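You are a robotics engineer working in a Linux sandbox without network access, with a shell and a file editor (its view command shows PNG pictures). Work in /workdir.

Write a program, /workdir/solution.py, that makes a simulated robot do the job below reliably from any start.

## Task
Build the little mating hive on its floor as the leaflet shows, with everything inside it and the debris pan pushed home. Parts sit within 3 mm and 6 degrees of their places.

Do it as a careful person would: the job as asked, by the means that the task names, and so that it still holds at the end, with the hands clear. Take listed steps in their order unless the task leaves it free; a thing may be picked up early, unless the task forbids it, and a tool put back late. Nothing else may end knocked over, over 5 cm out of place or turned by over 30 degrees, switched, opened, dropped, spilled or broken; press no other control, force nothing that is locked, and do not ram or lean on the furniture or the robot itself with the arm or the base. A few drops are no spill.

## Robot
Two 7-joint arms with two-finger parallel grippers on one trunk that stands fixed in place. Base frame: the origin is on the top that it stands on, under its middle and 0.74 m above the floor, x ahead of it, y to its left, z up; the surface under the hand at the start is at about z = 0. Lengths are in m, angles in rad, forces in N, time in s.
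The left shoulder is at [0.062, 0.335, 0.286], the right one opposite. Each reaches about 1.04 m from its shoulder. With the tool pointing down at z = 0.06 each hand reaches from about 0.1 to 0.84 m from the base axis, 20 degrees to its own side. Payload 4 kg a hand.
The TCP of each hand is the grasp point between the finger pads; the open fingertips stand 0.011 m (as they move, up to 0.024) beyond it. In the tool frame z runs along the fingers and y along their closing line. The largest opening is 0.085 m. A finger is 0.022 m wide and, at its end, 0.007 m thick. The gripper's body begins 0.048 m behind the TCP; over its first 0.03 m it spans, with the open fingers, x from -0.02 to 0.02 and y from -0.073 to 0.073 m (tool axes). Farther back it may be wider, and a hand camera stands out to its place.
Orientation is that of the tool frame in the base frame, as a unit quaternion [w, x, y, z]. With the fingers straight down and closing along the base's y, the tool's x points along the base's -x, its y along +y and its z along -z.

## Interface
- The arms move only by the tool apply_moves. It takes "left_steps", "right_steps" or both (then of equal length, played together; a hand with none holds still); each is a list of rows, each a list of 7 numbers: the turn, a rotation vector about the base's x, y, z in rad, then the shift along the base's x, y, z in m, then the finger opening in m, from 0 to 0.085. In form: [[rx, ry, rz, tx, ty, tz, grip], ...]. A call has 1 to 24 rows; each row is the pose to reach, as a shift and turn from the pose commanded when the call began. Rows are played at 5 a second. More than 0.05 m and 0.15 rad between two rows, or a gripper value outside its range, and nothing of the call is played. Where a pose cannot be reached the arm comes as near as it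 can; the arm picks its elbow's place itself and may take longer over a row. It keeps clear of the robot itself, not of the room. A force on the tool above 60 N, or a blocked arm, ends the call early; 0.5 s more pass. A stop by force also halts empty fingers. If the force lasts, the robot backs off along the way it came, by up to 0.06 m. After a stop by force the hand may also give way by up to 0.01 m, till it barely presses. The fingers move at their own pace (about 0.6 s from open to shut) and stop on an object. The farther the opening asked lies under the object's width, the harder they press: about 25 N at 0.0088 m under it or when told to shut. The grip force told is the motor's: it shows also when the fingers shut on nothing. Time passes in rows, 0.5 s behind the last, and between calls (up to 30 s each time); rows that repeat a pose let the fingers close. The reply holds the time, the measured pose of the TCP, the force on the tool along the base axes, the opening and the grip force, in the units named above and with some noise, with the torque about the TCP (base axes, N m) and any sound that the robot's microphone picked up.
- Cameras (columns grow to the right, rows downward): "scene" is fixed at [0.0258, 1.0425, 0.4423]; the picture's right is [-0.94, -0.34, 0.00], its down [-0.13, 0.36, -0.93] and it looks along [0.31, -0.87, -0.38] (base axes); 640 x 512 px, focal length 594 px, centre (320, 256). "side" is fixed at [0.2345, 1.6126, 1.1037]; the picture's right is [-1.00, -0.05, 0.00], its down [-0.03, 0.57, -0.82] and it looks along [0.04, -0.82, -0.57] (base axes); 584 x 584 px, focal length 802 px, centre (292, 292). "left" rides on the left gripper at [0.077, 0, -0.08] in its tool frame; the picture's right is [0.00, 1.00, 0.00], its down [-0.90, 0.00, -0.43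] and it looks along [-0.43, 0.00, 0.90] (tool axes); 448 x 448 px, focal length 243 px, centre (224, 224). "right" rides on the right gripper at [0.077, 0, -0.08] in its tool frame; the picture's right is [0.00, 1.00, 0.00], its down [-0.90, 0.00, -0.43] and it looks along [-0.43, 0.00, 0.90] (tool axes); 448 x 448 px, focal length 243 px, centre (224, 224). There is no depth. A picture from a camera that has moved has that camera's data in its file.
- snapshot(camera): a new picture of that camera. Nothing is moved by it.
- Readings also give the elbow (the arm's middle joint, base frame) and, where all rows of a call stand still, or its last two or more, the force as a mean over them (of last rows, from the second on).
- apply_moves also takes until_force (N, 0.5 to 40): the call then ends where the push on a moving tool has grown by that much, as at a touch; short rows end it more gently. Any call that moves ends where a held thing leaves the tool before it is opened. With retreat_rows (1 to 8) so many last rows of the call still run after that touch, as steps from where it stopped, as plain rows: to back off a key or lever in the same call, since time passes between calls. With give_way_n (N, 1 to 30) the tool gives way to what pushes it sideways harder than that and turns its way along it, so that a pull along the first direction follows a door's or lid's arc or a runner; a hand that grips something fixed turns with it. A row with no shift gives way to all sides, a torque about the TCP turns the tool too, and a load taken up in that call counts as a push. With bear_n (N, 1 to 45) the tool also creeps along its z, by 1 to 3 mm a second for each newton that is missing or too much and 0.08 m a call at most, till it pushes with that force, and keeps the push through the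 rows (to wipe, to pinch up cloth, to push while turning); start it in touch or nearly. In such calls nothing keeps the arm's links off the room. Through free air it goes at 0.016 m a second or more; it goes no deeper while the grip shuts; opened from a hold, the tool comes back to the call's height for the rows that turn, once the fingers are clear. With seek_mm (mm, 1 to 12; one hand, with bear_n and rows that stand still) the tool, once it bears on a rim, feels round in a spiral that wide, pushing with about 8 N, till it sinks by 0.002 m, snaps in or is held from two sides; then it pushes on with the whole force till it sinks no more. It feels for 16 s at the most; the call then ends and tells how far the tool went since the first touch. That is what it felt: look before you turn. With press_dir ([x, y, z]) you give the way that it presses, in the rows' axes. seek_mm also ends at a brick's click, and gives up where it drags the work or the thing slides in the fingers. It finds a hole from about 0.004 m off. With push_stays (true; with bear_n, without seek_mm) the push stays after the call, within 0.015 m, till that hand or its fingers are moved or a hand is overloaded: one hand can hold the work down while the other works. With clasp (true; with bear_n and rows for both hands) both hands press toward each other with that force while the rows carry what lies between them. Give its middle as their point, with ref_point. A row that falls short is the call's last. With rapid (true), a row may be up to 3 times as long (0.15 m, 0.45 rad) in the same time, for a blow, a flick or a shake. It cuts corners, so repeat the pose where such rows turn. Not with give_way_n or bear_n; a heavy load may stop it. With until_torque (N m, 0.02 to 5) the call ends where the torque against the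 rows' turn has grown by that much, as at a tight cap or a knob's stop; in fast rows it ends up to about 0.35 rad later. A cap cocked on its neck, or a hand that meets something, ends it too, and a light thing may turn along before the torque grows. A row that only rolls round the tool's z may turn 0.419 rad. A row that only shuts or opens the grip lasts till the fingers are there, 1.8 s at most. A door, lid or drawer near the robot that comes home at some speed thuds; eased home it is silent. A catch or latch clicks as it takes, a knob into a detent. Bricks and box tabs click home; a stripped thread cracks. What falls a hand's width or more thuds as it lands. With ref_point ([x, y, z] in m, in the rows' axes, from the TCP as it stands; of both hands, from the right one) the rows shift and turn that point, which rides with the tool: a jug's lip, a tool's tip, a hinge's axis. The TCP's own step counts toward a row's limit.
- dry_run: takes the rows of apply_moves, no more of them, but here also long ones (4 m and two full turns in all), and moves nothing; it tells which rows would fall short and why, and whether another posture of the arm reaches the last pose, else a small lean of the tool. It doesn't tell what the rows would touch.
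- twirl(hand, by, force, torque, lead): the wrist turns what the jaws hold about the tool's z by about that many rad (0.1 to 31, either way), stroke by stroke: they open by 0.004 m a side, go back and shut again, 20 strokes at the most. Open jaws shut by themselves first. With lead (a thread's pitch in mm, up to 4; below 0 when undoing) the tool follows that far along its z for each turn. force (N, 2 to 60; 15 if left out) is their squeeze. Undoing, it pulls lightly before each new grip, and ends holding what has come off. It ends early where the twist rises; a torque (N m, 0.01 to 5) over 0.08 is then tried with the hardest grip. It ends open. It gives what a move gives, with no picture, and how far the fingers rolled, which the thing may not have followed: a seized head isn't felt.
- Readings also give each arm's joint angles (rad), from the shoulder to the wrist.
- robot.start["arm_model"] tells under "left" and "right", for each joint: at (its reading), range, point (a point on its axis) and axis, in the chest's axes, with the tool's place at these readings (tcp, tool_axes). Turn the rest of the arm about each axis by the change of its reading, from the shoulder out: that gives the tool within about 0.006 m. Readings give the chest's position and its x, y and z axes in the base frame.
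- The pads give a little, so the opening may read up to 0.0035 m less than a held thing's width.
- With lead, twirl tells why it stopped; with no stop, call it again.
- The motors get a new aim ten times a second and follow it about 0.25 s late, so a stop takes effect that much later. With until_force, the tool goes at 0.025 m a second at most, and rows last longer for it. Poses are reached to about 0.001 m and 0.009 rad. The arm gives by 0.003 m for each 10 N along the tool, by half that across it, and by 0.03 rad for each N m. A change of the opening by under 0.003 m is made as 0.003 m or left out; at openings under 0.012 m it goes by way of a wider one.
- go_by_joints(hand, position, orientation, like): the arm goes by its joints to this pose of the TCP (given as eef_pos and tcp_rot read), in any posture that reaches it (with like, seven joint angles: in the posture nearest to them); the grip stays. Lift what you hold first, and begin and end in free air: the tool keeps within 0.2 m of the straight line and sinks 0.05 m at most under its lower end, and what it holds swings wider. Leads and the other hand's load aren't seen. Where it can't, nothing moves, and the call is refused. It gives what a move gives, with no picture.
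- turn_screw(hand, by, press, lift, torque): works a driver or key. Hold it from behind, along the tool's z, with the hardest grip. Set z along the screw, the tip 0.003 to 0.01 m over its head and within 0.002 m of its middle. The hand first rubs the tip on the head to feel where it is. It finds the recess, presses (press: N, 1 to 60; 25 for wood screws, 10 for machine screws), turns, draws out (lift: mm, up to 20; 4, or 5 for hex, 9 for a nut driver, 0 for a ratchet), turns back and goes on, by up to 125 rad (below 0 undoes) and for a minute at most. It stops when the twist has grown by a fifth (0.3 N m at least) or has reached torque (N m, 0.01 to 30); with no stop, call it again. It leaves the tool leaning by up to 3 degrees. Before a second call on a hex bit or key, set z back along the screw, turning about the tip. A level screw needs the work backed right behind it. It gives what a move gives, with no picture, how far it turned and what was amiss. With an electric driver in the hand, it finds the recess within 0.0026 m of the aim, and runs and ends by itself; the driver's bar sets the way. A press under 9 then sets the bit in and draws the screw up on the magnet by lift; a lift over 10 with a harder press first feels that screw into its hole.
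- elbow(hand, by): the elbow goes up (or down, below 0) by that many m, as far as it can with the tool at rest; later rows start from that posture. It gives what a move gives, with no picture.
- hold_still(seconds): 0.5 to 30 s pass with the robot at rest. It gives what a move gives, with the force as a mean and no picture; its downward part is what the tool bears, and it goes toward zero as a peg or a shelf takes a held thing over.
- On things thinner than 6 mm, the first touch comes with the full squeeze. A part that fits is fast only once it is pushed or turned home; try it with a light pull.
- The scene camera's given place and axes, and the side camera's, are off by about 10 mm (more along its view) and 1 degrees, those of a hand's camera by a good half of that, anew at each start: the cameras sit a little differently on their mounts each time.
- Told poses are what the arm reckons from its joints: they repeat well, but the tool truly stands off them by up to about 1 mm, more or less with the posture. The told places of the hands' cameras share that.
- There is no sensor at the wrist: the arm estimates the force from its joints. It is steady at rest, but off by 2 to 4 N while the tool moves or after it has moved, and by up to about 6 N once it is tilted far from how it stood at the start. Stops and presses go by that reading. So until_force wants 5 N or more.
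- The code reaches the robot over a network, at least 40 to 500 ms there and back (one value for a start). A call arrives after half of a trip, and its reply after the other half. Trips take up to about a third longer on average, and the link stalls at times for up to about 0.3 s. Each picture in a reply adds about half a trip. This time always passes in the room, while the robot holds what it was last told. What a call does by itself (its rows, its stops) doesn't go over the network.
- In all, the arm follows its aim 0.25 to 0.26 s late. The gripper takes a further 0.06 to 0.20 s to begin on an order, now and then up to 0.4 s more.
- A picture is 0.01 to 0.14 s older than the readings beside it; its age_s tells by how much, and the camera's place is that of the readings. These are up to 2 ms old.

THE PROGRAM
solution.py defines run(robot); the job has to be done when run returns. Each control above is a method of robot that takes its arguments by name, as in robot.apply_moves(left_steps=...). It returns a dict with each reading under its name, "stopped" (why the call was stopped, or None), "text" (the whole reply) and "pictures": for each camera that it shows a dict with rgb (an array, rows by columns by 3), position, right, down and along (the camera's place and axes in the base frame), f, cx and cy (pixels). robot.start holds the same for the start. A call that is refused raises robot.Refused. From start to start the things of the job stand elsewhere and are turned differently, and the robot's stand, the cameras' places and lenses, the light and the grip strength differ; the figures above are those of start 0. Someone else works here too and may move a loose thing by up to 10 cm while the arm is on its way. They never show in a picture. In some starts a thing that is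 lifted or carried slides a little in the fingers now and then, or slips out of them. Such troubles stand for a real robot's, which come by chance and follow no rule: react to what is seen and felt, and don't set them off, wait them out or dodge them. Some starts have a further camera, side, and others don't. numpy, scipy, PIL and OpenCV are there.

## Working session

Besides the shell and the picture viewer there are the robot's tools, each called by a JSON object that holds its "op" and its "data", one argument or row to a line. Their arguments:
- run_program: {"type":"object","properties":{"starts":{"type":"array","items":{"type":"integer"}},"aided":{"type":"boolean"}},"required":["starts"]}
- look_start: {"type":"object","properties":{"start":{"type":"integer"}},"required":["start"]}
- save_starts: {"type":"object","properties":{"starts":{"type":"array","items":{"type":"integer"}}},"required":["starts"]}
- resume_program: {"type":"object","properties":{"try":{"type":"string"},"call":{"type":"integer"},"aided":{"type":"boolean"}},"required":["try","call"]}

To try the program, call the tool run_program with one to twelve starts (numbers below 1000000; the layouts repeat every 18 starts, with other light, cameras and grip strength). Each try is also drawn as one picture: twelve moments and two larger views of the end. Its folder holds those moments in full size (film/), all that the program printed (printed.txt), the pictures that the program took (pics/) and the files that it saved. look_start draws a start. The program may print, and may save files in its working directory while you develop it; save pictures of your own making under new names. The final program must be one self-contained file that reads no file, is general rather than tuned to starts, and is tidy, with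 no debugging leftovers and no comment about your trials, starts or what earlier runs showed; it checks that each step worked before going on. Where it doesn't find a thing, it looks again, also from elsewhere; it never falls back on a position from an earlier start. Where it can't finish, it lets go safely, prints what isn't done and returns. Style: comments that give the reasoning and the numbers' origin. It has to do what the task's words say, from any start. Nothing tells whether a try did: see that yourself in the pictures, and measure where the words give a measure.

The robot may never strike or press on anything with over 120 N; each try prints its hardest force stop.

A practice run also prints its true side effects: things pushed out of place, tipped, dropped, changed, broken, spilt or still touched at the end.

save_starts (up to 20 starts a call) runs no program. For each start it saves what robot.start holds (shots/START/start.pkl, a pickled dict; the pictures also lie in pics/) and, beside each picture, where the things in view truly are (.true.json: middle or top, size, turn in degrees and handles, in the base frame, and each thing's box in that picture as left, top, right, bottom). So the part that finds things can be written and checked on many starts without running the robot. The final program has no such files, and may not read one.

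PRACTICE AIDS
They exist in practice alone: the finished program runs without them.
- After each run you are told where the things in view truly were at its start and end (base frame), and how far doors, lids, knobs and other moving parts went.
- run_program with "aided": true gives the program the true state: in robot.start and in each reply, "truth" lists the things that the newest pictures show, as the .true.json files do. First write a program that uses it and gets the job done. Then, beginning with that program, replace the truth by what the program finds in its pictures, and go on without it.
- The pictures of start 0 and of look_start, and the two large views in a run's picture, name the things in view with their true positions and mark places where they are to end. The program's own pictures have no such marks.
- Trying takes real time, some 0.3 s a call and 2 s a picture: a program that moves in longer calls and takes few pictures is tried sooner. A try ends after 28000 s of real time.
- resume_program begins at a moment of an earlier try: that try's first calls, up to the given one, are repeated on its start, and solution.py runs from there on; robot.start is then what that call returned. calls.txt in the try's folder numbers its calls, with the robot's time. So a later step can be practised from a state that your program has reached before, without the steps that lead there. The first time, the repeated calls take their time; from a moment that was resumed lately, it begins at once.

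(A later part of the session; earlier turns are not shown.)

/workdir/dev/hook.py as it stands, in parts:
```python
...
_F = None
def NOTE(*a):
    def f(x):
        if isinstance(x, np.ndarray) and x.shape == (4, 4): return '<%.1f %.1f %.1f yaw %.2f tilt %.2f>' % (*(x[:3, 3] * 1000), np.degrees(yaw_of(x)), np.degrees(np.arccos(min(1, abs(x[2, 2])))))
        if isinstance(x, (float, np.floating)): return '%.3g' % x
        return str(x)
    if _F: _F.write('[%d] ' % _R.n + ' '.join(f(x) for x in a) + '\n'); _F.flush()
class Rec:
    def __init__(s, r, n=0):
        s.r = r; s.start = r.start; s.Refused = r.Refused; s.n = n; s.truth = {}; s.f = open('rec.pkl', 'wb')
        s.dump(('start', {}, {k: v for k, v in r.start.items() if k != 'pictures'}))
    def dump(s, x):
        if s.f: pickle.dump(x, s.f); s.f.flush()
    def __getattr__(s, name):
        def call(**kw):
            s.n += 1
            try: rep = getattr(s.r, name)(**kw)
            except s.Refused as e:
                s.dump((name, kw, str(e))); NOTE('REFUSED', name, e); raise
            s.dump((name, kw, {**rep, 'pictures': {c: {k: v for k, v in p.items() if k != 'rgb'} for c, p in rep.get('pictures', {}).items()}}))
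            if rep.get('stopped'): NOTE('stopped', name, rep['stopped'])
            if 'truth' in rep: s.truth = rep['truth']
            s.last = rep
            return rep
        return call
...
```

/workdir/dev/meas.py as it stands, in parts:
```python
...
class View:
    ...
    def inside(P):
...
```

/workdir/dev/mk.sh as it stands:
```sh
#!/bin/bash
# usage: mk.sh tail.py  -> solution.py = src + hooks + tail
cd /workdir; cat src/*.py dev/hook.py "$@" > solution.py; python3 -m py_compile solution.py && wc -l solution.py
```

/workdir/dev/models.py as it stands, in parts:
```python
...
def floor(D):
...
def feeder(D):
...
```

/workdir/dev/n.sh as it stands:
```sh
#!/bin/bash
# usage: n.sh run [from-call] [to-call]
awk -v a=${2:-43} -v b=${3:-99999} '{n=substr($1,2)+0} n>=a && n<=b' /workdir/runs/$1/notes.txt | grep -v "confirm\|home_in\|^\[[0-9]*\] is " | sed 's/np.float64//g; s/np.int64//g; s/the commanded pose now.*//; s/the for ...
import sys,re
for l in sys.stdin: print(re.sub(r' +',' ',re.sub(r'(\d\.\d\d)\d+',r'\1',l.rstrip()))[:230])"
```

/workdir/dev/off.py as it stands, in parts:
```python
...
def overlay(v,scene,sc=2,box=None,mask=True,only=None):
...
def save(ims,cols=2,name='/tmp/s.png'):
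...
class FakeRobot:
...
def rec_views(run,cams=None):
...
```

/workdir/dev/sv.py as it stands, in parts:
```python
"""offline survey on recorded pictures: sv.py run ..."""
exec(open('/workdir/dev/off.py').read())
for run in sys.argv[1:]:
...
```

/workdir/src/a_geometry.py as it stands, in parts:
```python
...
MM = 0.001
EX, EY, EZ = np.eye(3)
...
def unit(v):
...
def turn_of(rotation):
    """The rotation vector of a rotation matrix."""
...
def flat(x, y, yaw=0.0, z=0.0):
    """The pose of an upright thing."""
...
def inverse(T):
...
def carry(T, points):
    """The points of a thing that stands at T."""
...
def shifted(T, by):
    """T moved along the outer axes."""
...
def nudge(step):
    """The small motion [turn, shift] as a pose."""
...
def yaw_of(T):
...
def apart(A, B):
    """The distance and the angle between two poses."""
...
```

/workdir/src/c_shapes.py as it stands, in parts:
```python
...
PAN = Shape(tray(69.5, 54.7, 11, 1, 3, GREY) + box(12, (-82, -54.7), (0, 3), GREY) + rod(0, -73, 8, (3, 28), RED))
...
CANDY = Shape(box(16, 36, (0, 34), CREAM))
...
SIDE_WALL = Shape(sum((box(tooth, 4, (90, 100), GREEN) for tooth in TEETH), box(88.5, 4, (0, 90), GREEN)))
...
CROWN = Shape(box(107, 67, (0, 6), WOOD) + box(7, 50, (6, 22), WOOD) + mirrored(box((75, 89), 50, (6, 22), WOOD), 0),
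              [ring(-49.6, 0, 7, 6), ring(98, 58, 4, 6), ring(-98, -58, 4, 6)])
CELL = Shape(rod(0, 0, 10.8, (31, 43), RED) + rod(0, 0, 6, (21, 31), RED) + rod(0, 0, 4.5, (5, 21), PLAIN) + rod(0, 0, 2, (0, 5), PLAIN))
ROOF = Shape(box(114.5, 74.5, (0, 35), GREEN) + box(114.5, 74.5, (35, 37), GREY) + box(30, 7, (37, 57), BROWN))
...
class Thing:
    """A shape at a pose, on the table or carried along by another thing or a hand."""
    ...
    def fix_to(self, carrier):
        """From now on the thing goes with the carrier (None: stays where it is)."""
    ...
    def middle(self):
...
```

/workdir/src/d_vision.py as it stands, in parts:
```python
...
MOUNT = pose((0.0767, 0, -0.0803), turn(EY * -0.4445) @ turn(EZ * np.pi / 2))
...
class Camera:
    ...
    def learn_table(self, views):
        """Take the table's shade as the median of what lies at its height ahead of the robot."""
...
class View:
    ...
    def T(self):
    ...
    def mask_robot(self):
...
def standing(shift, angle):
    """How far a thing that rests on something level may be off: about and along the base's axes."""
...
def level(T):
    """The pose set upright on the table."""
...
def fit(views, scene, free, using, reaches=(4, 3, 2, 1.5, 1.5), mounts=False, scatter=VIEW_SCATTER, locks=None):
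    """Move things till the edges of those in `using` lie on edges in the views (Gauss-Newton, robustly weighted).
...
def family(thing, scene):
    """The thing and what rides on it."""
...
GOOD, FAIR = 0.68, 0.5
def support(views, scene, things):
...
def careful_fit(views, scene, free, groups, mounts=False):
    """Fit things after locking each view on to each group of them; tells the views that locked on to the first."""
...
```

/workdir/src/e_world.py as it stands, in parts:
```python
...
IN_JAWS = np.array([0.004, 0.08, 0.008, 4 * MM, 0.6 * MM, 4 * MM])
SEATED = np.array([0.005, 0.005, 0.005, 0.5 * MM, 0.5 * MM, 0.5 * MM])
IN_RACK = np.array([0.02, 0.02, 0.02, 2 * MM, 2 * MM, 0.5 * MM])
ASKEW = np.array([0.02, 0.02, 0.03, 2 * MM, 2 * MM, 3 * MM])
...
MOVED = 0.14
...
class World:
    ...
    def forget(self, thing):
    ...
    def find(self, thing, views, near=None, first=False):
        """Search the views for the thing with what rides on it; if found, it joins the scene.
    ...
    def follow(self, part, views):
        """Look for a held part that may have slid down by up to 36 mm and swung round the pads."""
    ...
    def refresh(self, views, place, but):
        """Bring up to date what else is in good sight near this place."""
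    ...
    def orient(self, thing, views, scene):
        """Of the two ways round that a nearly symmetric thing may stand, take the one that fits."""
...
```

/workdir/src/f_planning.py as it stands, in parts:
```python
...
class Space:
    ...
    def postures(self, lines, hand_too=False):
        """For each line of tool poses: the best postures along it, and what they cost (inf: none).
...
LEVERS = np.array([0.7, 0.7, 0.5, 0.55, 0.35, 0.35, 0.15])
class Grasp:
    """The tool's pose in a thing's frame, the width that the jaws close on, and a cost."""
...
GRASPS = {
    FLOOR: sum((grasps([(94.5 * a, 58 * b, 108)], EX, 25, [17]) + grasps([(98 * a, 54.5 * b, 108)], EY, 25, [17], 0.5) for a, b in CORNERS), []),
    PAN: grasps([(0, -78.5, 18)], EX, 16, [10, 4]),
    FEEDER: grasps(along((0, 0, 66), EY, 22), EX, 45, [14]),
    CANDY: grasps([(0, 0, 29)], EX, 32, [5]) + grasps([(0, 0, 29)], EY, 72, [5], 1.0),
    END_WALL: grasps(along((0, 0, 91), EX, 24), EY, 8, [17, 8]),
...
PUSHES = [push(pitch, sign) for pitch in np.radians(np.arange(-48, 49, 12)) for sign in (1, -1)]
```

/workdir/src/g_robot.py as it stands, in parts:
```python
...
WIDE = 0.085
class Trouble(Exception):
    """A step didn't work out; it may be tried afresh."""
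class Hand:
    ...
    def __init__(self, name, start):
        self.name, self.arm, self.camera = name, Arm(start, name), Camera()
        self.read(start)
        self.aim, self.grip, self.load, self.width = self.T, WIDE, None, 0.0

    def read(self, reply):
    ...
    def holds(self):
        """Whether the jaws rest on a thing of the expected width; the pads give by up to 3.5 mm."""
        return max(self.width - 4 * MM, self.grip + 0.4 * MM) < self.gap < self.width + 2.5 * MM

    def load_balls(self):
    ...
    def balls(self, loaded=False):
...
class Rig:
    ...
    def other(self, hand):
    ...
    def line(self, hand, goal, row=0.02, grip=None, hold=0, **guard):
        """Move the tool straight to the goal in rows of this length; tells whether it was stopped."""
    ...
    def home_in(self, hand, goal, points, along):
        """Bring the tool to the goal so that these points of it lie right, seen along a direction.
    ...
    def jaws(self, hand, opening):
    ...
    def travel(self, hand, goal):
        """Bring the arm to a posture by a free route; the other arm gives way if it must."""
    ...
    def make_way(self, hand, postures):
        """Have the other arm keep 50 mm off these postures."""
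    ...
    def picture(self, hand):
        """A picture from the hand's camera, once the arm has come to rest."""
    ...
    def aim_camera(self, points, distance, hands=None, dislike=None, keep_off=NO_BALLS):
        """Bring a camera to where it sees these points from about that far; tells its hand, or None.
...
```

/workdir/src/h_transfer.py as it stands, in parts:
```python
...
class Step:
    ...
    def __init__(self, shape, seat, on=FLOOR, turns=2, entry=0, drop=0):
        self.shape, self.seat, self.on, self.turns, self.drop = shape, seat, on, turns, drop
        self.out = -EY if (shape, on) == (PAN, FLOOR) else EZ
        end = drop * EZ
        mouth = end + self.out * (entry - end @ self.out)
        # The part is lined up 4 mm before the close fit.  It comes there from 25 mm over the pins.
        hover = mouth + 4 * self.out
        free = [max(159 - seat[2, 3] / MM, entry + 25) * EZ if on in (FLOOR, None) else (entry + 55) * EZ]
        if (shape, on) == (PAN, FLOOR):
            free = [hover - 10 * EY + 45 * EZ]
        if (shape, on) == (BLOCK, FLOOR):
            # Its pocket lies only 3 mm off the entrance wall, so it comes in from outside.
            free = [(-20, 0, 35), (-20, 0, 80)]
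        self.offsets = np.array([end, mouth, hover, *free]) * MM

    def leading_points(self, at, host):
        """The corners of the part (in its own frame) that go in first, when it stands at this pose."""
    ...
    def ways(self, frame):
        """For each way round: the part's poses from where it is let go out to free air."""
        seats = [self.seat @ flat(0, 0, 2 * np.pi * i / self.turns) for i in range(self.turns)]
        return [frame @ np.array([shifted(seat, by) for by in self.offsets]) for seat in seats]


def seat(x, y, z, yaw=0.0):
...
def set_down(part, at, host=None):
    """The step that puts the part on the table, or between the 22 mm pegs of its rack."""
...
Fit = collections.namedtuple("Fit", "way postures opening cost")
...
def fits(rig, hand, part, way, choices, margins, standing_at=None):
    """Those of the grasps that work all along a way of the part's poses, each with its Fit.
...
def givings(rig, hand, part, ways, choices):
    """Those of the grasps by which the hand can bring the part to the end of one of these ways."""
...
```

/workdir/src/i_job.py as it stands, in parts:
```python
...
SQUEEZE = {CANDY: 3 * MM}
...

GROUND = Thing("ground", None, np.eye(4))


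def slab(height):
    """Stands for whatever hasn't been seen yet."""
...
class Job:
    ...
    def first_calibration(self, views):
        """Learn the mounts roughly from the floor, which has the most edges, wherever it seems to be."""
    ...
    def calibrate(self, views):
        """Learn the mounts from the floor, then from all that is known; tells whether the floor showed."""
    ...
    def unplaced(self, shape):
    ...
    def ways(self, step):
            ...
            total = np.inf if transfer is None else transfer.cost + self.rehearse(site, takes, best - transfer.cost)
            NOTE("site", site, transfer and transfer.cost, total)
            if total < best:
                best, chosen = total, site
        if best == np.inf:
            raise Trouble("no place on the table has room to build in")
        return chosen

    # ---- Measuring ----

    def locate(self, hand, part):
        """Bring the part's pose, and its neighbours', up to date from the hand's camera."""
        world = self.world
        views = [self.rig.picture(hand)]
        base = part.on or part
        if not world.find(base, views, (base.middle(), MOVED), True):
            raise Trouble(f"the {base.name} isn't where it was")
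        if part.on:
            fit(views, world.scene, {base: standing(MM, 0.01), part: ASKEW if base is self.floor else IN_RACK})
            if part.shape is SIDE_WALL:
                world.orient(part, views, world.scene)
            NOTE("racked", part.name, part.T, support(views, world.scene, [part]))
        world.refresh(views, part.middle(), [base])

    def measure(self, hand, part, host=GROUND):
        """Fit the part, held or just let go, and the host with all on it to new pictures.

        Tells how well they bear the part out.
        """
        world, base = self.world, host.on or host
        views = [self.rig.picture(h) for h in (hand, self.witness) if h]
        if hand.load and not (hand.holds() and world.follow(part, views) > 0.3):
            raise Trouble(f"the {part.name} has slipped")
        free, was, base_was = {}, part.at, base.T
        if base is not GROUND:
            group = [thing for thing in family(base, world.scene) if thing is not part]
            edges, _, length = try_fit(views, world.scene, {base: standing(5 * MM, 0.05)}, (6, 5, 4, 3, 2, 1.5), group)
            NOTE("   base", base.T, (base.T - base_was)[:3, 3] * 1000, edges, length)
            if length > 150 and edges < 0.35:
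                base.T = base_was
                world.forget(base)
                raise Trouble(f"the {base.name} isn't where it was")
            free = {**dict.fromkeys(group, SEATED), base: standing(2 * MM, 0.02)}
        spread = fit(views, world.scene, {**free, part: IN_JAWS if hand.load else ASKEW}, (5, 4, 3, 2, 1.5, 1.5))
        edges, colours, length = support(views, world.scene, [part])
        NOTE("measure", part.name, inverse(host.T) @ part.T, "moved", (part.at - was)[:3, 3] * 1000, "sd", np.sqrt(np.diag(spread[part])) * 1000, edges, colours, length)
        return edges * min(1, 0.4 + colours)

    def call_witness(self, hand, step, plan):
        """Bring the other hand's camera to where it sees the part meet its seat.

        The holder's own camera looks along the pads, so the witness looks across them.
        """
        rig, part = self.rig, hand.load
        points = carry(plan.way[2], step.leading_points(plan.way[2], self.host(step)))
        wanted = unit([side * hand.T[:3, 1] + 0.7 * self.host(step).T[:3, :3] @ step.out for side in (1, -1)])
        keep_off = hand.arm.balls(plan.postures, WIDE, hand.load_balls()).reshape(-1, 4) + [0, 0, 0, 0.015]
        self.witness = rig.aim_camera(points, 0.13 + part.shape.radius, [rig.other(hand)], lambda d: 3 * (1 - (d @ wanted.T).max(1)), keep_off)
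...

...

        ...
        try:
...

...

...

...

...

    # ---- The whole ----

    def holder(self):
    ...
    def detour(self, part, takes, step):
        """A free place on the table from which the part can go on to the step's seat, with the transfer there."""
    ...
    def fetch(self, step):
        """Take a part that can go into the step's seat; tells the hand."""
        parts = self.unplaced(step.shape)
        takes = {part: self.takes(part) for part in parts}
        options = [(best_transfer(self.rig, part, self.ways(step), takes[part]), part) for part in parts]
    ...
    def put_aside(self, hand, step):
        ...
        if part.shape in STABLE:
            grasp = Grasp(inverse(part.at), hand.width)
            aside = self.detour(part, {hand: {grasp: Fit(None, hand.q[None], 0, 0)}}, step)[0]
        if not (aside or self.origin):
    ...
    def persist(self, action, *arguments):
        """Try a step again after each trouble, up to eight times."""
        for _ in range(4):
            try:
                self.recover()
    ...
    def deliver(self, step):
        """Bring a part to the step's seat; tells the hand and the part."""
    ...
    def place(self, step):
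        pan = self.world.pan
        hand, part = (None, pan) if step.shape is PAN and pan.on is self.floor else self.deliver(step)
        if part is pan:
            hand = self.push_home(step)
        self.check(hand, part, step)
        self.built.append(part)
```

```bash
cd /workdir && python3 - <<'E'
p='src/g_robot.py'; s=open(p).read()
s=s.replace("self.aim, self.grip, self.load, self.width = self.T, WIDE, None, 0.0","self.aim, self.grip, self.load, self.grasp = self.T, WIDE, None, None")
s=s.replace('''        return max(self.width - 4 * MM, self.grip + 0.4 * MM) < self.gap < self.width + 2.5 * MM
''','''        return max(self.grasp.width - 4 * MM, self.grip + 0.4 * MM) < self.gap < self.grasp.width + 2.5 * MM

    def square_load(self):
        """The jaws centre and square what they hold: it can only slide and turn between the pads."""
        offset = self.load.at @ self.grasp.tool
        self.load.at = nudge(np.r_[turn_of(offset), offset[:3, 3]] * [0, 1, 0, 1, 0, 1]) @ inverse(self.grasp.tool)

    def grasp_as_it_is(self):
        return Grasp(inverse(self.load.at), self.grasp.width)
''')
open(p,'w').write(s)

p='src/i_job.py'; s=open(p).read()
a=s.index("    # ---- Measuring ----"); b=s.index("    # ---- The whole ----")
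new='''    # ---- Measuring ----

    def locate(self, hand, part):
        """Bring the part's pose, and its neighbours', up to date from the hand's camera."""
        world = self.world
        views = [self.rig.picture(hand)]
        base = part.on or part
        if not world.find(base, views, (base.middle(), MOVED), True):
            raise Trouble(f"the {base.name} isn't where it was")
        if part.on:
            free = {base: standing(MM, 0.01), part: ASKEW if base is self.floor else IN_RACK}
            fit(views, world.scene, free, family(base, world.scene))
            if part.shape is SIDE_WALL:
                world.orient(part, views, world.scene)
            NOTE("racked", part.name, part.T, support(views, world.scene, [part]))
        world.refresh(views, part.middle(), [base])

    def pictures(self, hand):
        return [self.rig.picture(h) for h in (hand, self.witness) if h]

    def measure(self, views, part, host=GROUND):
        """Fit the part, held or just let go, and the host with all on it to the views; tells the part's support."""
        world, base, hand = self.world, host.on or host, self.holder()
        if hand and not hand.holds():
            raise Trouble(f"the {part.name} has slipped out")
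        group = [thing for thing in family(base, world.scene) if thing is not part and base is not GROUND]
        free = {thing: standing(5 * MM, 0.05) if thing is base else SEATED for thing in group}
        free[part] = IN_JAWS if hand else ASKEW
        for afresh in False, True:
            was = part.at, base.T
            base.T = level(base.T)
            if hand:
                hand.square_load()
            careful_fit(views, world.scene, free, [things for things in ([part], group) if things])
            found, ground = support(views, world.scene, [part]), support(views, world.scene, group)
            NOTE("measure", part.name, inverse(host.T) @ part.T, "in hand", (part.at - was[0])[:3, 3] * 1000, "base", (base.T - was[1])[:3, 3] * 1000,
                 np.array(found), np.array(ground), [round(support([v], world.scene, [part]).edges, 2) for v in views])
            moved, slid = ground.length > 300 and ground.edges < 0.45, hand and found.score < FAIR
            if afresh or not (moved or slid):
                break
            if moved and not world.find(base, views, (base.middle(), MOVED)):
                raise Trouble(f"the {base.name} isn't where it was")
            if slid:
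                world.follow(part, views)
        if hand and found.score < 0.3:
            raise Trouble(f"the {part.name} isn't seen in the jaws")
        return found

    def call_witness(self, hand, step, plan, anew=False):
        """Bring the other hand's camera to where it sees the part meet its seat.

        A picture tells little along its line of sight.  The holder's own camera looks along
        the pads, so the witness looks across them; anew, it looks square to how it did before.
        """
        rig, part = self.rig, hand.load
        points = carry(plan.way[2], step.leading_points(plan.way[2], self.host(step)))
        across = unit([side * hand.T[:3, 1] + 0.7 * EZ for side in (1, -1)])
        before = unit((rig.other(hand).T @ MOUNT)[:3, 3] - points.mean(0))

        def dislike(directions):
            return 3 * (abs(directions @ before) if anew else 1 - (directions @ across.T).max(1))

        keep_off = hand.arm.balls(plan.postures, WIDE, hand.load_balls()).reshape(-1, 4) + [0, 0, 0, 0.015]
        self.witness = rig.aim_camera(points, 0.13 + part.shape.radius, [rig.other(hand)], dislike, keep_off)
        NOTE("witness", self.witness and (inverse(self.floor.T) @ self.witness.T @ MOUNT)[:3, 3] * 1000)

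    # ---- Taking ----

    def take(self, part, transfer):
        """Pick the part up.  It is looked at twice on the way down, in case it has been moved."""
        rig, hand, grasp, plan = self.rig, transfer.hand, transfer.grasp, transfer.take
        NOTE("TAKE", part.name, hand.name, "lean", np.degrees(np.arccos(-grasp.tool[2, 2])), grasp.tool[:3, 3] * 1000, "open", plan.opening * 1000, "cost", transfer.cost)
        planned, self.witness, hand.grasp = part.T, None, grasp
        on_part = inverse(planned) @ plan.way[0] @ grasp.tool
        top = (plan.way[-1] - plan.way[0])[2, 3]
        rig.make_way(hand, plan.postures)
        rig.travel(hand, plan.postures[-1])
        rig.jaws(hand, plan.opening)
        try:
            for height in (top, 0.04, 0):
                if rig.line(hand, shifted(part.T @ on_part, EZ * height), until_force=7):
                    raise Trouble(f"the hand met something on its way to the {part.name}")
                if height:
                    self.locate(hand, part)
                    distance, angle = apart(part.T, planned)
                    if distance > 8 * MM or angle > 0.12:
                        raise Trouble(f"the {part.name} has moved")
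            rig.jaws(hand, grasp.width - SQUEEZE.get(part.shape, 10 * MM))
            NOTE("gap", hand.gap * 1000, "of", grasp.width * 1000)
            if not hand.holds():
                rig.jaws(hand, plan.opening)
                raise Trouble(f"the jaws missed the {part.name}")
        except Trouble:
            rig.line(hand, shifted(hand.aim, EZ * max(0, (plan.way[-1] @ grasp.tool - hand.aim)[2, 3])))
            raise
        self.origin = None if part.on is self.floor else set_down(part, part.at, part.on)
        part.fix_to(hand)
        hand.load = part
        hand.square_load()
        start, gripped = hand.aim, part.at
        for height, row in (0.035, 0.007), (top, 0.02):
            if rig.line(hand, shifted(start, EZ * height), row) or not hand.holds():
                raise Trouble(f"the {part.name} didn't come up")
        self.measure(self.pictures(hand), part)
        # A part that has slid toward the fingertips is put back and gripped afresh.
        slide = np.linalg.norm(carry(part.at @ inverse(gripped), np.zeros(3)))
        NOTE("lifted", slide * 1000, np.degrees(apart(part.at, gripped)[1]))
        if slide > 6 * MM and self.origin:
            self.insert(hand, self.origin)
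            raise Trouble(f"the {part.name} slid in the jaws")

    def held_fit(self, hand, step):
        """The best way to bring what the hand holds, as it lies there, to the step's seat."""
        grasp = hand.grasp_as_it_is()
        return givings(self.rig, hand, hand.load, self.ways(step), [grasp]).get(grasp)

    def let_go(self, hand, opening, carrier):
        """Open the jaws and go straight up; the part stays on the carrier (None: the table)."""
        part, hand.load = hand.load, None
        part.fix_to(carrier)
        self.rig.jaws(hand, opening)
        start = hand.aim
        self.rig.line(hand, shifted(start, EZ * 0.03), 0.008)
        self.rig.line(hand, shifted(start, EZ * 0.08))

    # ---- Fitting a part ----

    def insert(self, hand, step):
        """Bring the held part into the step's seat and let go of it."""
        rig, part, host = self.rig, hand.load, self.host(step)
        plan = self.held_fit(hand, step)
        if plan is None:
            raise Trouble(f"the {part.name} can't be brought there as it is held")
        end, mouth, hover, *free = inverse(host.T) @ plan.way
        planned, corners = plan.way[0] @ inverse(part.at), step.leading_points(plan.way[0], host)
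        # The pan would drag the floor along if it rubbed, so it is let go a third of the way in.
        sideways = step.out[2] == 0
        full = 35 * MM if sideways else (mouth - end)[:3, 3] @ step.out
        # A part that is to touch down is sent 1.5 mm too far.  The first 6 mm show whether it enters.
        deepest = full + 1.5 * MM * (step.drop == 0)
        first = min(deepest, 6 * MM)

        def tool(at, depth=0.0):
            return host.T @ shifted(at, -depth * step.out) @ inverse(part.at)

        def depth():
            """How far the hindmost of the leading corners has come past the mouth."""
            return ((carry(mouth, corners) - carry(inverse(host.T) @ part.T, corners)) @ step.out).min()

        def gauge(twice=False):
            views = self.pictures(hand)
            if twice and self.witness:
                self.call_witness(hand, step, plan, anew=True)
                views += self.pictures(None)
            self.measure(views, part, host)

        self.witness = None
        rig.make_way(hand, plan.postures)
        rig.travel(hand, plan.postures[-1])
        if host is not GROUND:
            self.call_witness(hand, step, plan)
        gauge()
        if np.any(np.greater(apart(tool(end), planned), (10 * MM, 0.12))):
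            raise Trouble(f"the way for the {part.name} has to be planned anew")
        try:
            for at in (*free[::-1], hover):
                if rig.line(hand, tool(at), until_force=8):
                    raise Trouble(f"the {part.name} met something on its way")
            for attempt in range(10):
                # The broad parts hide their seats from the holder's camera.
                gauge(twice=part.shape in (PAN, CROWN, ROOF) or attempt % 2)
                # The pictures may be off by a few tenths of a millimetre, which is all the
                # play that the grooves have: so further tries scatter ever more widely.
                scatter = self.dice.normal(0, 0.3 * MM * attempt ** 0.5, 3) * (1 - abs(step.out))
                rig.home_in(hand, tool(shifted(hover, scatter)), carry(part.at, corners), host.T[:3, :3] @ step.out)
                NOTE("lined up", attempt, inverse(host.T) @ part.T)
                stopped = rig.line(hand, shifted(hand.aim, (tool(mouth, first) - tool(hover))[:3, 3]), MM, until_force=6)
                # A part that lands on a rim may turn in the jaws, or push the floor away, unfelt.
                if host is not GROUND:
                    gauge()
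                NOTE("entered", bool(stopped), depth() * 1000, hand.force)
                if depth() > min(full, first) - 2 * MM:
                    break
                rig.line(hand, tool(hover), 4 * MM)
            else:
                raise Trouble(f"the {part.name} won't go in")
            for attempt in range(3 * (deepest > first)):
                if depth() < full - 8 * MM:
                    rig.line(hand, tool(mouth, full - 4 * MM), until_force=10)
                if depth() > full - 8 * MM:
                    rig.line(hand, tool(mouth, deepest), MM, until_force=7)
                NOTE("seated", depth() * 1000, inverse(host.T) @ part.T, hand.force)
                if sideways or depth() < full - 2 * MM:
                    gauge()
                if depth() > full - (10 if sideways else 2) * MM:
                    break
                rig.line(hand, tool(mouth, depth() - 3 * MM), 2 * MM)
            else:
                if deepest > first:
                    raise Trouble(f"the {part.name} sticks")
        except Trouble:
            for at in [hover] * int(depth() > -4 * MM) + free:
                rig.line(hand, tool(at))
            raise
        self.let_go(hand, plan.opening, None if host is GROUND or sideways else host.on or host)
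        # The part has sunk from where it was let go to its seat's level.
        part.T = shifted(part.T, EZ * ((host.T @ step.seat - part.T)[2, 3] - 3 * MM * sideways))

    def in_slot(self, step):
        """Whether the pan lies in line with its slot, with its nose inside."""
        at = inverse(self.floor.T) @ self.world.pan.T
        x, y, _ = (at - step.seat)[:3, 3]
        return abs(x) < 5 * MM and abs(yaw_of(at)) < 0.1 and -106 * MM < y < 5 * MM

    def push_home(self, step):
        """Push the pan by its knob to the back of the slot, where the floor gives way by a few mm; tells the hand."""
        rig, pan = self.rig, self.world.pan
        start = shifted(step.seat, EY * ((inverse(self.floor.T) @ pan.T - step.seat)[1, 3] - 3 * MM))
        places = np.array([step.seat, start, shifted(start, 0.06 * EZ)])
        options = [(plan, grasp, hand) for hand in rig.hands
                   for grasp, plan in fits(rig, hand, pan, self.floor.T @ places, PUSHES, [(0, 0)]).items()]
        if not options:
            raise Trouble("no hand reaches the debris pan's knob")
        plan, grasp, hand = min(options, key=lambda option: option[0].cost + np.linalg.norm((option[0].postures[-1] - option[2].q) * LEVERS))
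        NOTE("PUSH", hand.name, grasp.tool[:3, 3] * 1000, plan.cost)
        self.witness, expected = None if self.witness is hand else self.witness, pan.T
        rig.make_way(hand, plan.postures)
        rig.travel(hand, plan.postures[-1])
        self.seen_near(self.pictures(hand), pan, self.floor)
        if not self.in_slot(step) or apart(pan.T, expected)[0] > 4 * MM:
            raise Trouble("the debris pan isn't where it was let go")
        rig.jaws(hand, grasp.width)
        home, behind, _ = self.floor.T @ places @ grasp.tool
        inward = self.floor.T[:3, 1]
        try:
            if rig.line(hand, behind, until_force=7):
                raise Trouble("the hand met something on its way to the debris pan")
            rig.line(hand, shifted(home, 7 * MM * inward), 3 * MM, until_force=12)
            pan.on, pan.at = self.floor, step.seat
            rig.line(hand, shifted(hand.aim, -10 * MM * inward))
        finally:
            rig.line(hand, shifted(hand.aim, 0.08 * EZ))
            rig.jaws(hand, WIDE)
        return hand

    def seen_near(self, views, part, host):
        """Measure a part that has been let go; if it doesn't show where it should, it has to be looked for."""
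        found = self.measure(views, part, host)
        if found.length > 60 and found.score < 0.35:
            part.fix_to(None)
            self.world.forget(part)
            raise Trouble(f"the {part.name} isn't where it was let go")

    def check(self, hand, part, step):
        """See that the part, just let go, lies in its seat."""
        host = self.host(step)
        self.seen_near(self.pictures(hand), part, host)
        distance, angle = min((apart(inverse(host.T) @ part.T, seat) for seat in step.seats), key=lambda found: found[1])
        NOTE("CHECK", part.name, distance * 1000, np.degrees(angle))
        # The job allows 3 mm and 6 degrees.  The candy has only to lie in the feeder.
        if part.shape is not CANDY and (distance > 2.7 * MM or angle > 0.08 and part.shape is not CELL):
            raise Trouble(f"the {part.name} sits {distance / MM:.1f} mm and {math.degrees(angle):.0f} degrees off its place")

'''
s=s[:a]+new+s[b:]
s=s.replace('''            grasp = Grasp(inverse(part.at), hand.width)
            aside = self.detour(part, {hand: {grasp: Fit(None, hand.q[None], 0, 0)}}, step)[0]''','''            aside = self.detour(part, {hand: {hand.grasp_as_it_is(): Fit(None, hand.q[None], 0, 0)}}, step)[0]''')
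s=s.replace('''        parts = self.unplaced(step.shape)
''','''        # One that sits badly in the hive comes before its spare twins.
        parts = self.unplaced(step.shape)
        parts = [part for part in parts if part.on is self.floor] or parts
''')
s=s.replace('''        pan = self.world.pan
        hand, part = (None, pan) if step.shape is PAN and pan.on is self.floor else self.deliver(step)
        if part is pan:
            hand = self.push_home(step)
''','''        if step.shape is not PAN:
            hand, part = self.deliver(step)
        else:
            if self.holder() or not self.in_slot(step):
                self.deliver(step)
            hand, part = self.push_home(step), self.world.pan
''')
s=s.replace('"""Try a step again after each trouble, up to eight times."""','"""Try a step again after each trouble, up to TRIES times."""').replace("for _ in range(4):\n            try:","for _ in range(TRIES):\n            try:")
s=s.replace('''

GROUND = Thing("ground", None, np.eye(4))
''','''GROUND = Thing("ground", None, np.eye(4))
TRIES = 4
''')
open(p,'w').write(s)

p='src/h_transfer.py'; s=open(p).read()
s=s.replace("self.shape, self.seat, self.on, self.turns, self.drop = shape, seat, on, turns, drop\n","self.shape, self.seat, self.on, self.drop = shape, seat, on, drop\n        self.seats = [seat @ flat(0, 0, 2 * np.pi * i / turns) for i in range(turns)]\n")
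s=s.replace("""        seats = [self.seat @ flat(0, 0, 2 * np.pi * i / self.turns) for i in range(self.turns)]
        return [frame @ np.array([shifted(seat, by) for by in self.offsets]) for seat in seats]""","""        return [frame @ np.array([shifted(seat, by) for by in self.offsets]) for seat in self.seats]""")
open(p,'w').write(s)
E
grep -n "\.width\|\.turns" src/i_job.py src/g_robot.py | head -20
cat > /tmp/a.py <<'E'
exec(open('/workdir/dev/off.py').read())
exec(open('/workdir/dev/hook.py').read().split('class Rec')[0].replace("if _F: _F.write('[%d] ' % _R.n + ' '.join(f(x) for x in a) + '\\n'); _F.flush()","if a[0].strip() in SHOW: print(' '.join(f(x) for x in a).replace('np.float64',''))"))
SHOW=()
run='017_start17'
job=Job(FakeRobot(pickle.load(open(f'/workdir/shots/17/start.pkl','rb')))); W=job.world; cams={h.name:h.camera for h in job.rig.hands}
V,_=rec_views(run,cams); S=V[:12]
for h,c in cams.items(): c.learn_table([v for v in S[:8] if v.hand==h])
job.first_calibration(S[:8])
for t in W.wall_rack,W.frame_rack,W.crown,W.pan: W.find(t,S[:8])
job.calibrate(S)
SHOW=('measure','lock','wide','confirm')
hand=job.rig.hands[0]; byn={v.n:v for v in V}
hand.T=byn[69].tool; hand.gap=.016; hand.grip=.006; hand.load=W.pan
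W.pan.T=W.floor.T@seat(0,-124,5); W.pan.fix_to(hand)
hand.grasp=min(GRASPS[PAN],key=lambda g:sum(apart(g.tool,inverse(W.pan.at)))*1+9*apart(g.tool,inverse(W.pan.at))[0]); W.pan.at=inverse(hand.grasp.tool)
for ns in (63,65),(69,71),(81,83),(89,91):
    vs=[byn[n] for n in ns]; hand.T=vs[0].tool; t=time.time()
    for v in vs: v.mask_robot()
    job.measure(vs,W.pan,W.floor); print(time.time()-t)
    if ns[0]==69:
        ims=[overlay(vs[0],W.scene,4,box=(80,240,360,420),only=[W.floor,W.pan],mask=False),overlay(vs[1],W.scene,6,box=(190,110,340,260),only=[W.floor,W.pan],mask=False)]
save(ims)
E
python3 /tmp/a.py
```

```text
src/i_job.py:283:            rig.jaws(hand, grasp.width - SQUEEZE.get(part.shape, 10 * MM))
src/i_job.py:284:            NOTE("gap", hand.gap * 1000, "of", grasp.width * 1000)
src/i_job.py:427:        rig.jaws(hand, grasp.width)
src/g_robot.py:29:        return max(self.grasp.width - 4 * MM, self.grip + 0.4 * MM) < self.gap < self.grasp.width + 2.5 * MM
src/g_robot.py:37:        return Grasp(inverse(self.load.at), self.grasp.width)
      lock debris pan Support(score=(0.6006474213323794), edges=(0.6006474213323794), colours=(0.8284063030818926), length=np.int64(362)) [ 7.6572  4.8427  7.4902 -0.6395 -0.3155  0.9086]
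      lock debris pan Support(score=(0.5869636544820762), edges=(0.5869636544820762), colours=(0.8335938846071471), length=np.int64(364)) [ 7.8303  1.1391  8.706   0.2277 -0.3086  0.9001]
      lock debris pan Support(score=(0.3321657508054286), edges=(0.3321657508054286), colours=(0.7544729354222179), length=np.int64(448)) [ 3.7859  8.2762  5.9131  5.8518 -0.6581  2.1488]
      lock debris pan Support(score=(0.702392421721064), edges=(0.702392421721064), colours=(0.9671053975391436), length=np.int64(1298)) [-15.5667   0.5306  14.1363   3.4394  -5.1747  -0.9684]
      lock floor Support(score=(0.7197170632679742), edges=(0.7197170632679742), colours=(0.8872674792629278), length=np.int64(5190)) [-2.69    0.7637 -1.1105 -0.3263 -0.0633  0.1942]
measure debris pan <-0.2 -131.0 48.6 yaw 0.36 tilt 0.06> in hand [-2.1471  1.0173 -0.8719] base [ 2.4913  0.709  -0.0801] [   0.644     0.644     0.9157 1668.    ] [   0.721     0.721     0.8874 5190.    ] [(0.59), (0.68)]
0.4199221134185791
      lock debris pan Support(score=(0.4790596915945243), edges=(0.4790596915945243), colours=(0.7332316038279), length=np.int64(380)) [ -7.125   -5.7207 -11.6489  -0.6806   0.5015   0.0938]
      lock debris pan Support(score=(0.4747817517214674), edges=(0.4747817517214674), colours=(0.7257738608044929), length=np.int64(376)) [ -5.6678 -11.3332  -6.5435   0.6696   0.9084  -0.0162]
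      lock debris pan Support(score=(0.27779530237199934), edges=(0.27779530237199934), colours=(0.7273081213949324), length=np.int64(440)) [-15.119    7.8154   6.3686   5.3705  -1.7747   2.0088]
      lock debris pan Support(score=(0.7291039988815706), edges=(0.7291039988815706), colours=(0.9404262872527045), length=np.int64(1222)) [ 4.9916 -1.8279 11.6616  3.8843  0.1459  3.0291]
      lock floor Support(score=(0.7439476311467321), edges=(0.7439476311467321), colours=(0.8834234585121692), length=np.int64(4980)) [-2.5418  1.4754  1.4523  1.6886 -0.5701  0.2824]
measure debris pan <2.4 -120.7 6.4 yaw 0.75 tilt 1.50> in hand [-2.5004  0.4243 -1.1722] base [-1.414   0.8168 -0.1312] [   0.4711    0.4711    0.8696 1388.    ] [   0.7492    0.7492    0.8835 4956.    ] [(0.25), (0.7)]
   wide 0.654 0.591 ((0.002112824582965724), 0.015406230438634877)
      lock debris pan Support(score=(0.5675260980715816), edges=(0.5675260980715816), colours=(0.7947276588944977), length=np.int64(360)) [-13.2791   2.5923   8.339   -0.3502  -0.1656   0.7947]
      lock debris pan Support(score=(0.30732255456228197), edges=(0.30732255456228197), colours=(0.7206146987939431), length=np.int64(458)) [-13.5797   3.2954  13.012    0.0365   2.1194  -0.5001]
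      lock debris pan Support(score=(0.2667691718784264), edges=(0.2667691718784264), colours=(0.747088210162168), length=np.int64(440)) [-12.3305   8.081    5.7459   5.2734  -0.0468   0.6279]
      lock debris pan Support(score=(0.7393811941046725), edges=(0.7393811941046725), colours=(0.9416638798321304), length=np.int64(1216)) [ 6.0673 -1.3397 10.4662  3.3536  0.1019  2.1354]
      lock floor Support(score=(0.746910887970849), edges=(0.746910887970849), colours=(0.8834206832297687), length=np.int64(4962)) [-2.5561  1.1163 -0.085   0.526  -1.4621  0.4975]
measure debris pan <2.7 -120.9 5.7 yaw 0.77 tilt 1.33> in hand [-0.0099 -0.3746  0.4766] base [ 1.837  -0.4951 -0.0578] [   0.6476    0.6476    0.8964 1462.    ] [   0.7501    0.7501    0.8834 4960.    ] [(0.6), (0.71)]
9.313878297805786
      lock debris pan Support(score=(0.5805731957608938), edges=(0.5805731957608938), colours=(0.7486249072829907), length=np.int64(364)) [-9.2902  2.1491  4.7757 -0.5007  0.9924  0.4838]
      lock debris pan Support(score=(0.3943454224863268), edges=(0.3943454224863268), colours=(0.7298128796039881), length=np.int64(408)) [-2.9422  0.3802  3.2115  0.0039  4.2418 -0.3462]
      lock debris pan Support(score=(0.2982862018283919), edges=(0.2982862018283919), colours=(0.6832032487083644), length=np.int64(434)) [ -6.4631  -4.259  -10.8645  -1.7586   4.1506  -1.7315]
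      lock debris pan Support(score=(0.7343430224232264), edges=(0.7343430224232264), colours=(0.9871927167619589), length=np.int64(816)) [ 1.0833 -5.0094  7.3317  2.8741 -1.353  -0.009 ]
      lock floor Support(score=(0.7373120377833461), edges=(0.7373120377833461), colours=(0.8686037776884479), length=np.int64(4998)) [-2.5728  3.1511 10.4218  5.9492  1.4419 -0.0837]
measure debris pan <2.2 -120.1 3.5 yaw -0.04 tilt 2.15> in hand [ 1.0178 -0.3848  1.7326] base [-5.7368  1.4482  0.1328] [   0.6116    0.6116    0.8809 1314.    ] [   0.7257    0.7257    0.8687 5130.    ] [(0.53), (0.73)]
0.42307257652282715
      lock debris pan Support(score=(0.5563083192500875), edges=(0.5563083192500875), colours=(0.7678369354942627), length=np.int64(360)) [6.7608 0.3394 6.3945 0.607  1.7521 0.5252]
      lock debris pan Support(score=(0.41866810380145925), edges=(0.41866810380145925), colours=(0.7329270201650456), length=np.int64(394)) [ 7.1497 -4.2955  2.8924  0.8539  3.5345 -1.6035]
      lock debris pan Support(score=(0.29651509856468033), edges=(0.29651509856468033), colours=(0.6987605287752648), length=np.int64(426)) [ -1.6375  -2.6316 -14.4706  -1.801    3.5263  -1.4719]
      lock debris pan Support(score=(0.7204697485204474), edges=(0.7204697485204474), colours=(0.8821732112610917), length=np.int64(866)) [-1.9916 -2.6411  4.107   3.3132 -1.0367  1.0436]
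      lock floor Support(score=(0.7306657620136272), edges=(0.7306657620136272), colours=(0.8846117847464099), length=np.int64(4986)) [-2.6683  1.1088  0.6425  1.8112 -0.6504  0.3539]
measure debris pan <0.7 -115.7 5.4 yaw 0.03 tilt 0.39> in hand [-0.392  -0.222  -0.4497] base [-0.0591  0.0709 -0.0327] [   0.6237    0.6237    0.8873 1220.    ] [   0.728     0.728     0.8847 5010.    ] [(0.56), (0.72)]
0.404036283493042
```

View /tmp/s.png

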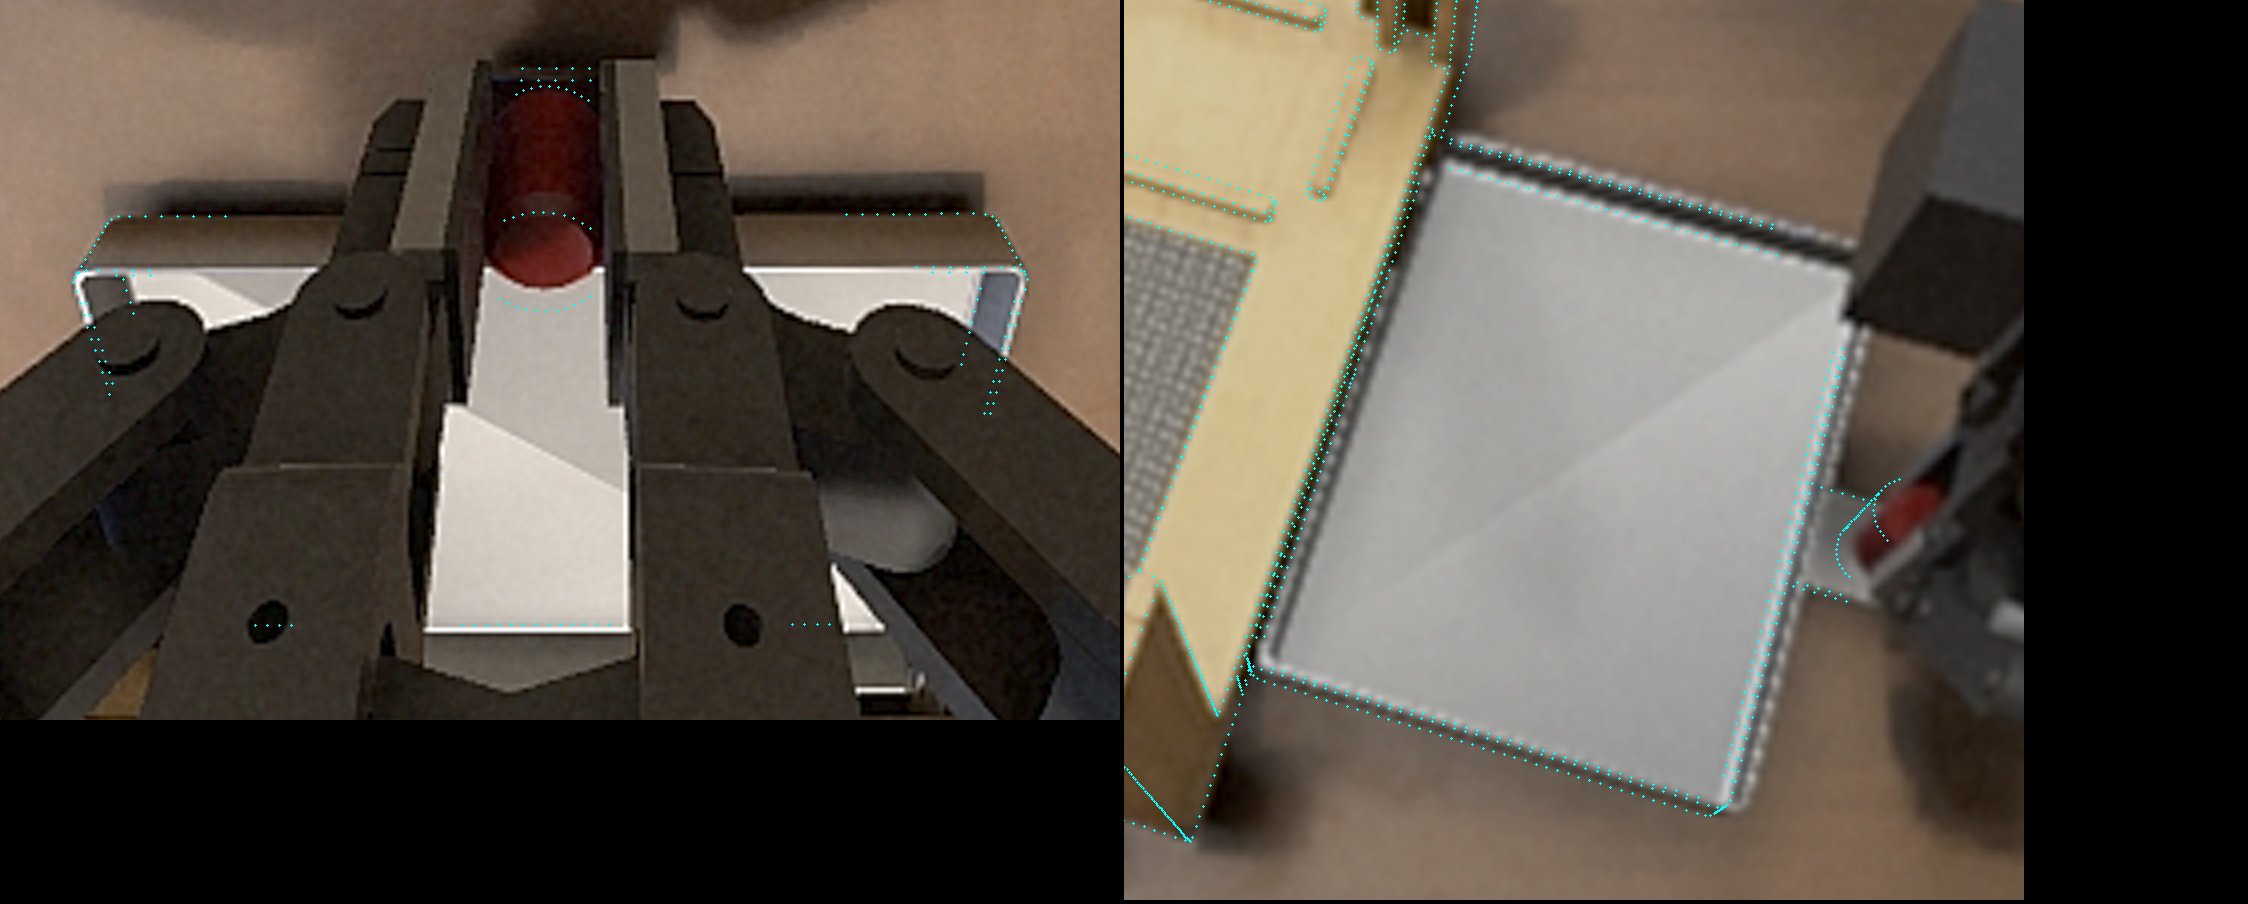

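```bash
cd /workdir && sed -i "s/    NOTE('      lock'.*//" src/d_vision.py && sed -i '/^ \+$/d' src/d_vision.py && dev/mk.sh dev/tail.py && sed -i 's/grep -v "confirm/grep -v "lock\\|confirm/' dev/n.sh && sed -i 's/grep -v "lock\\|confirm/grep -v "confirm/' dev/n.sh
```

```text
2276 solution.py
```

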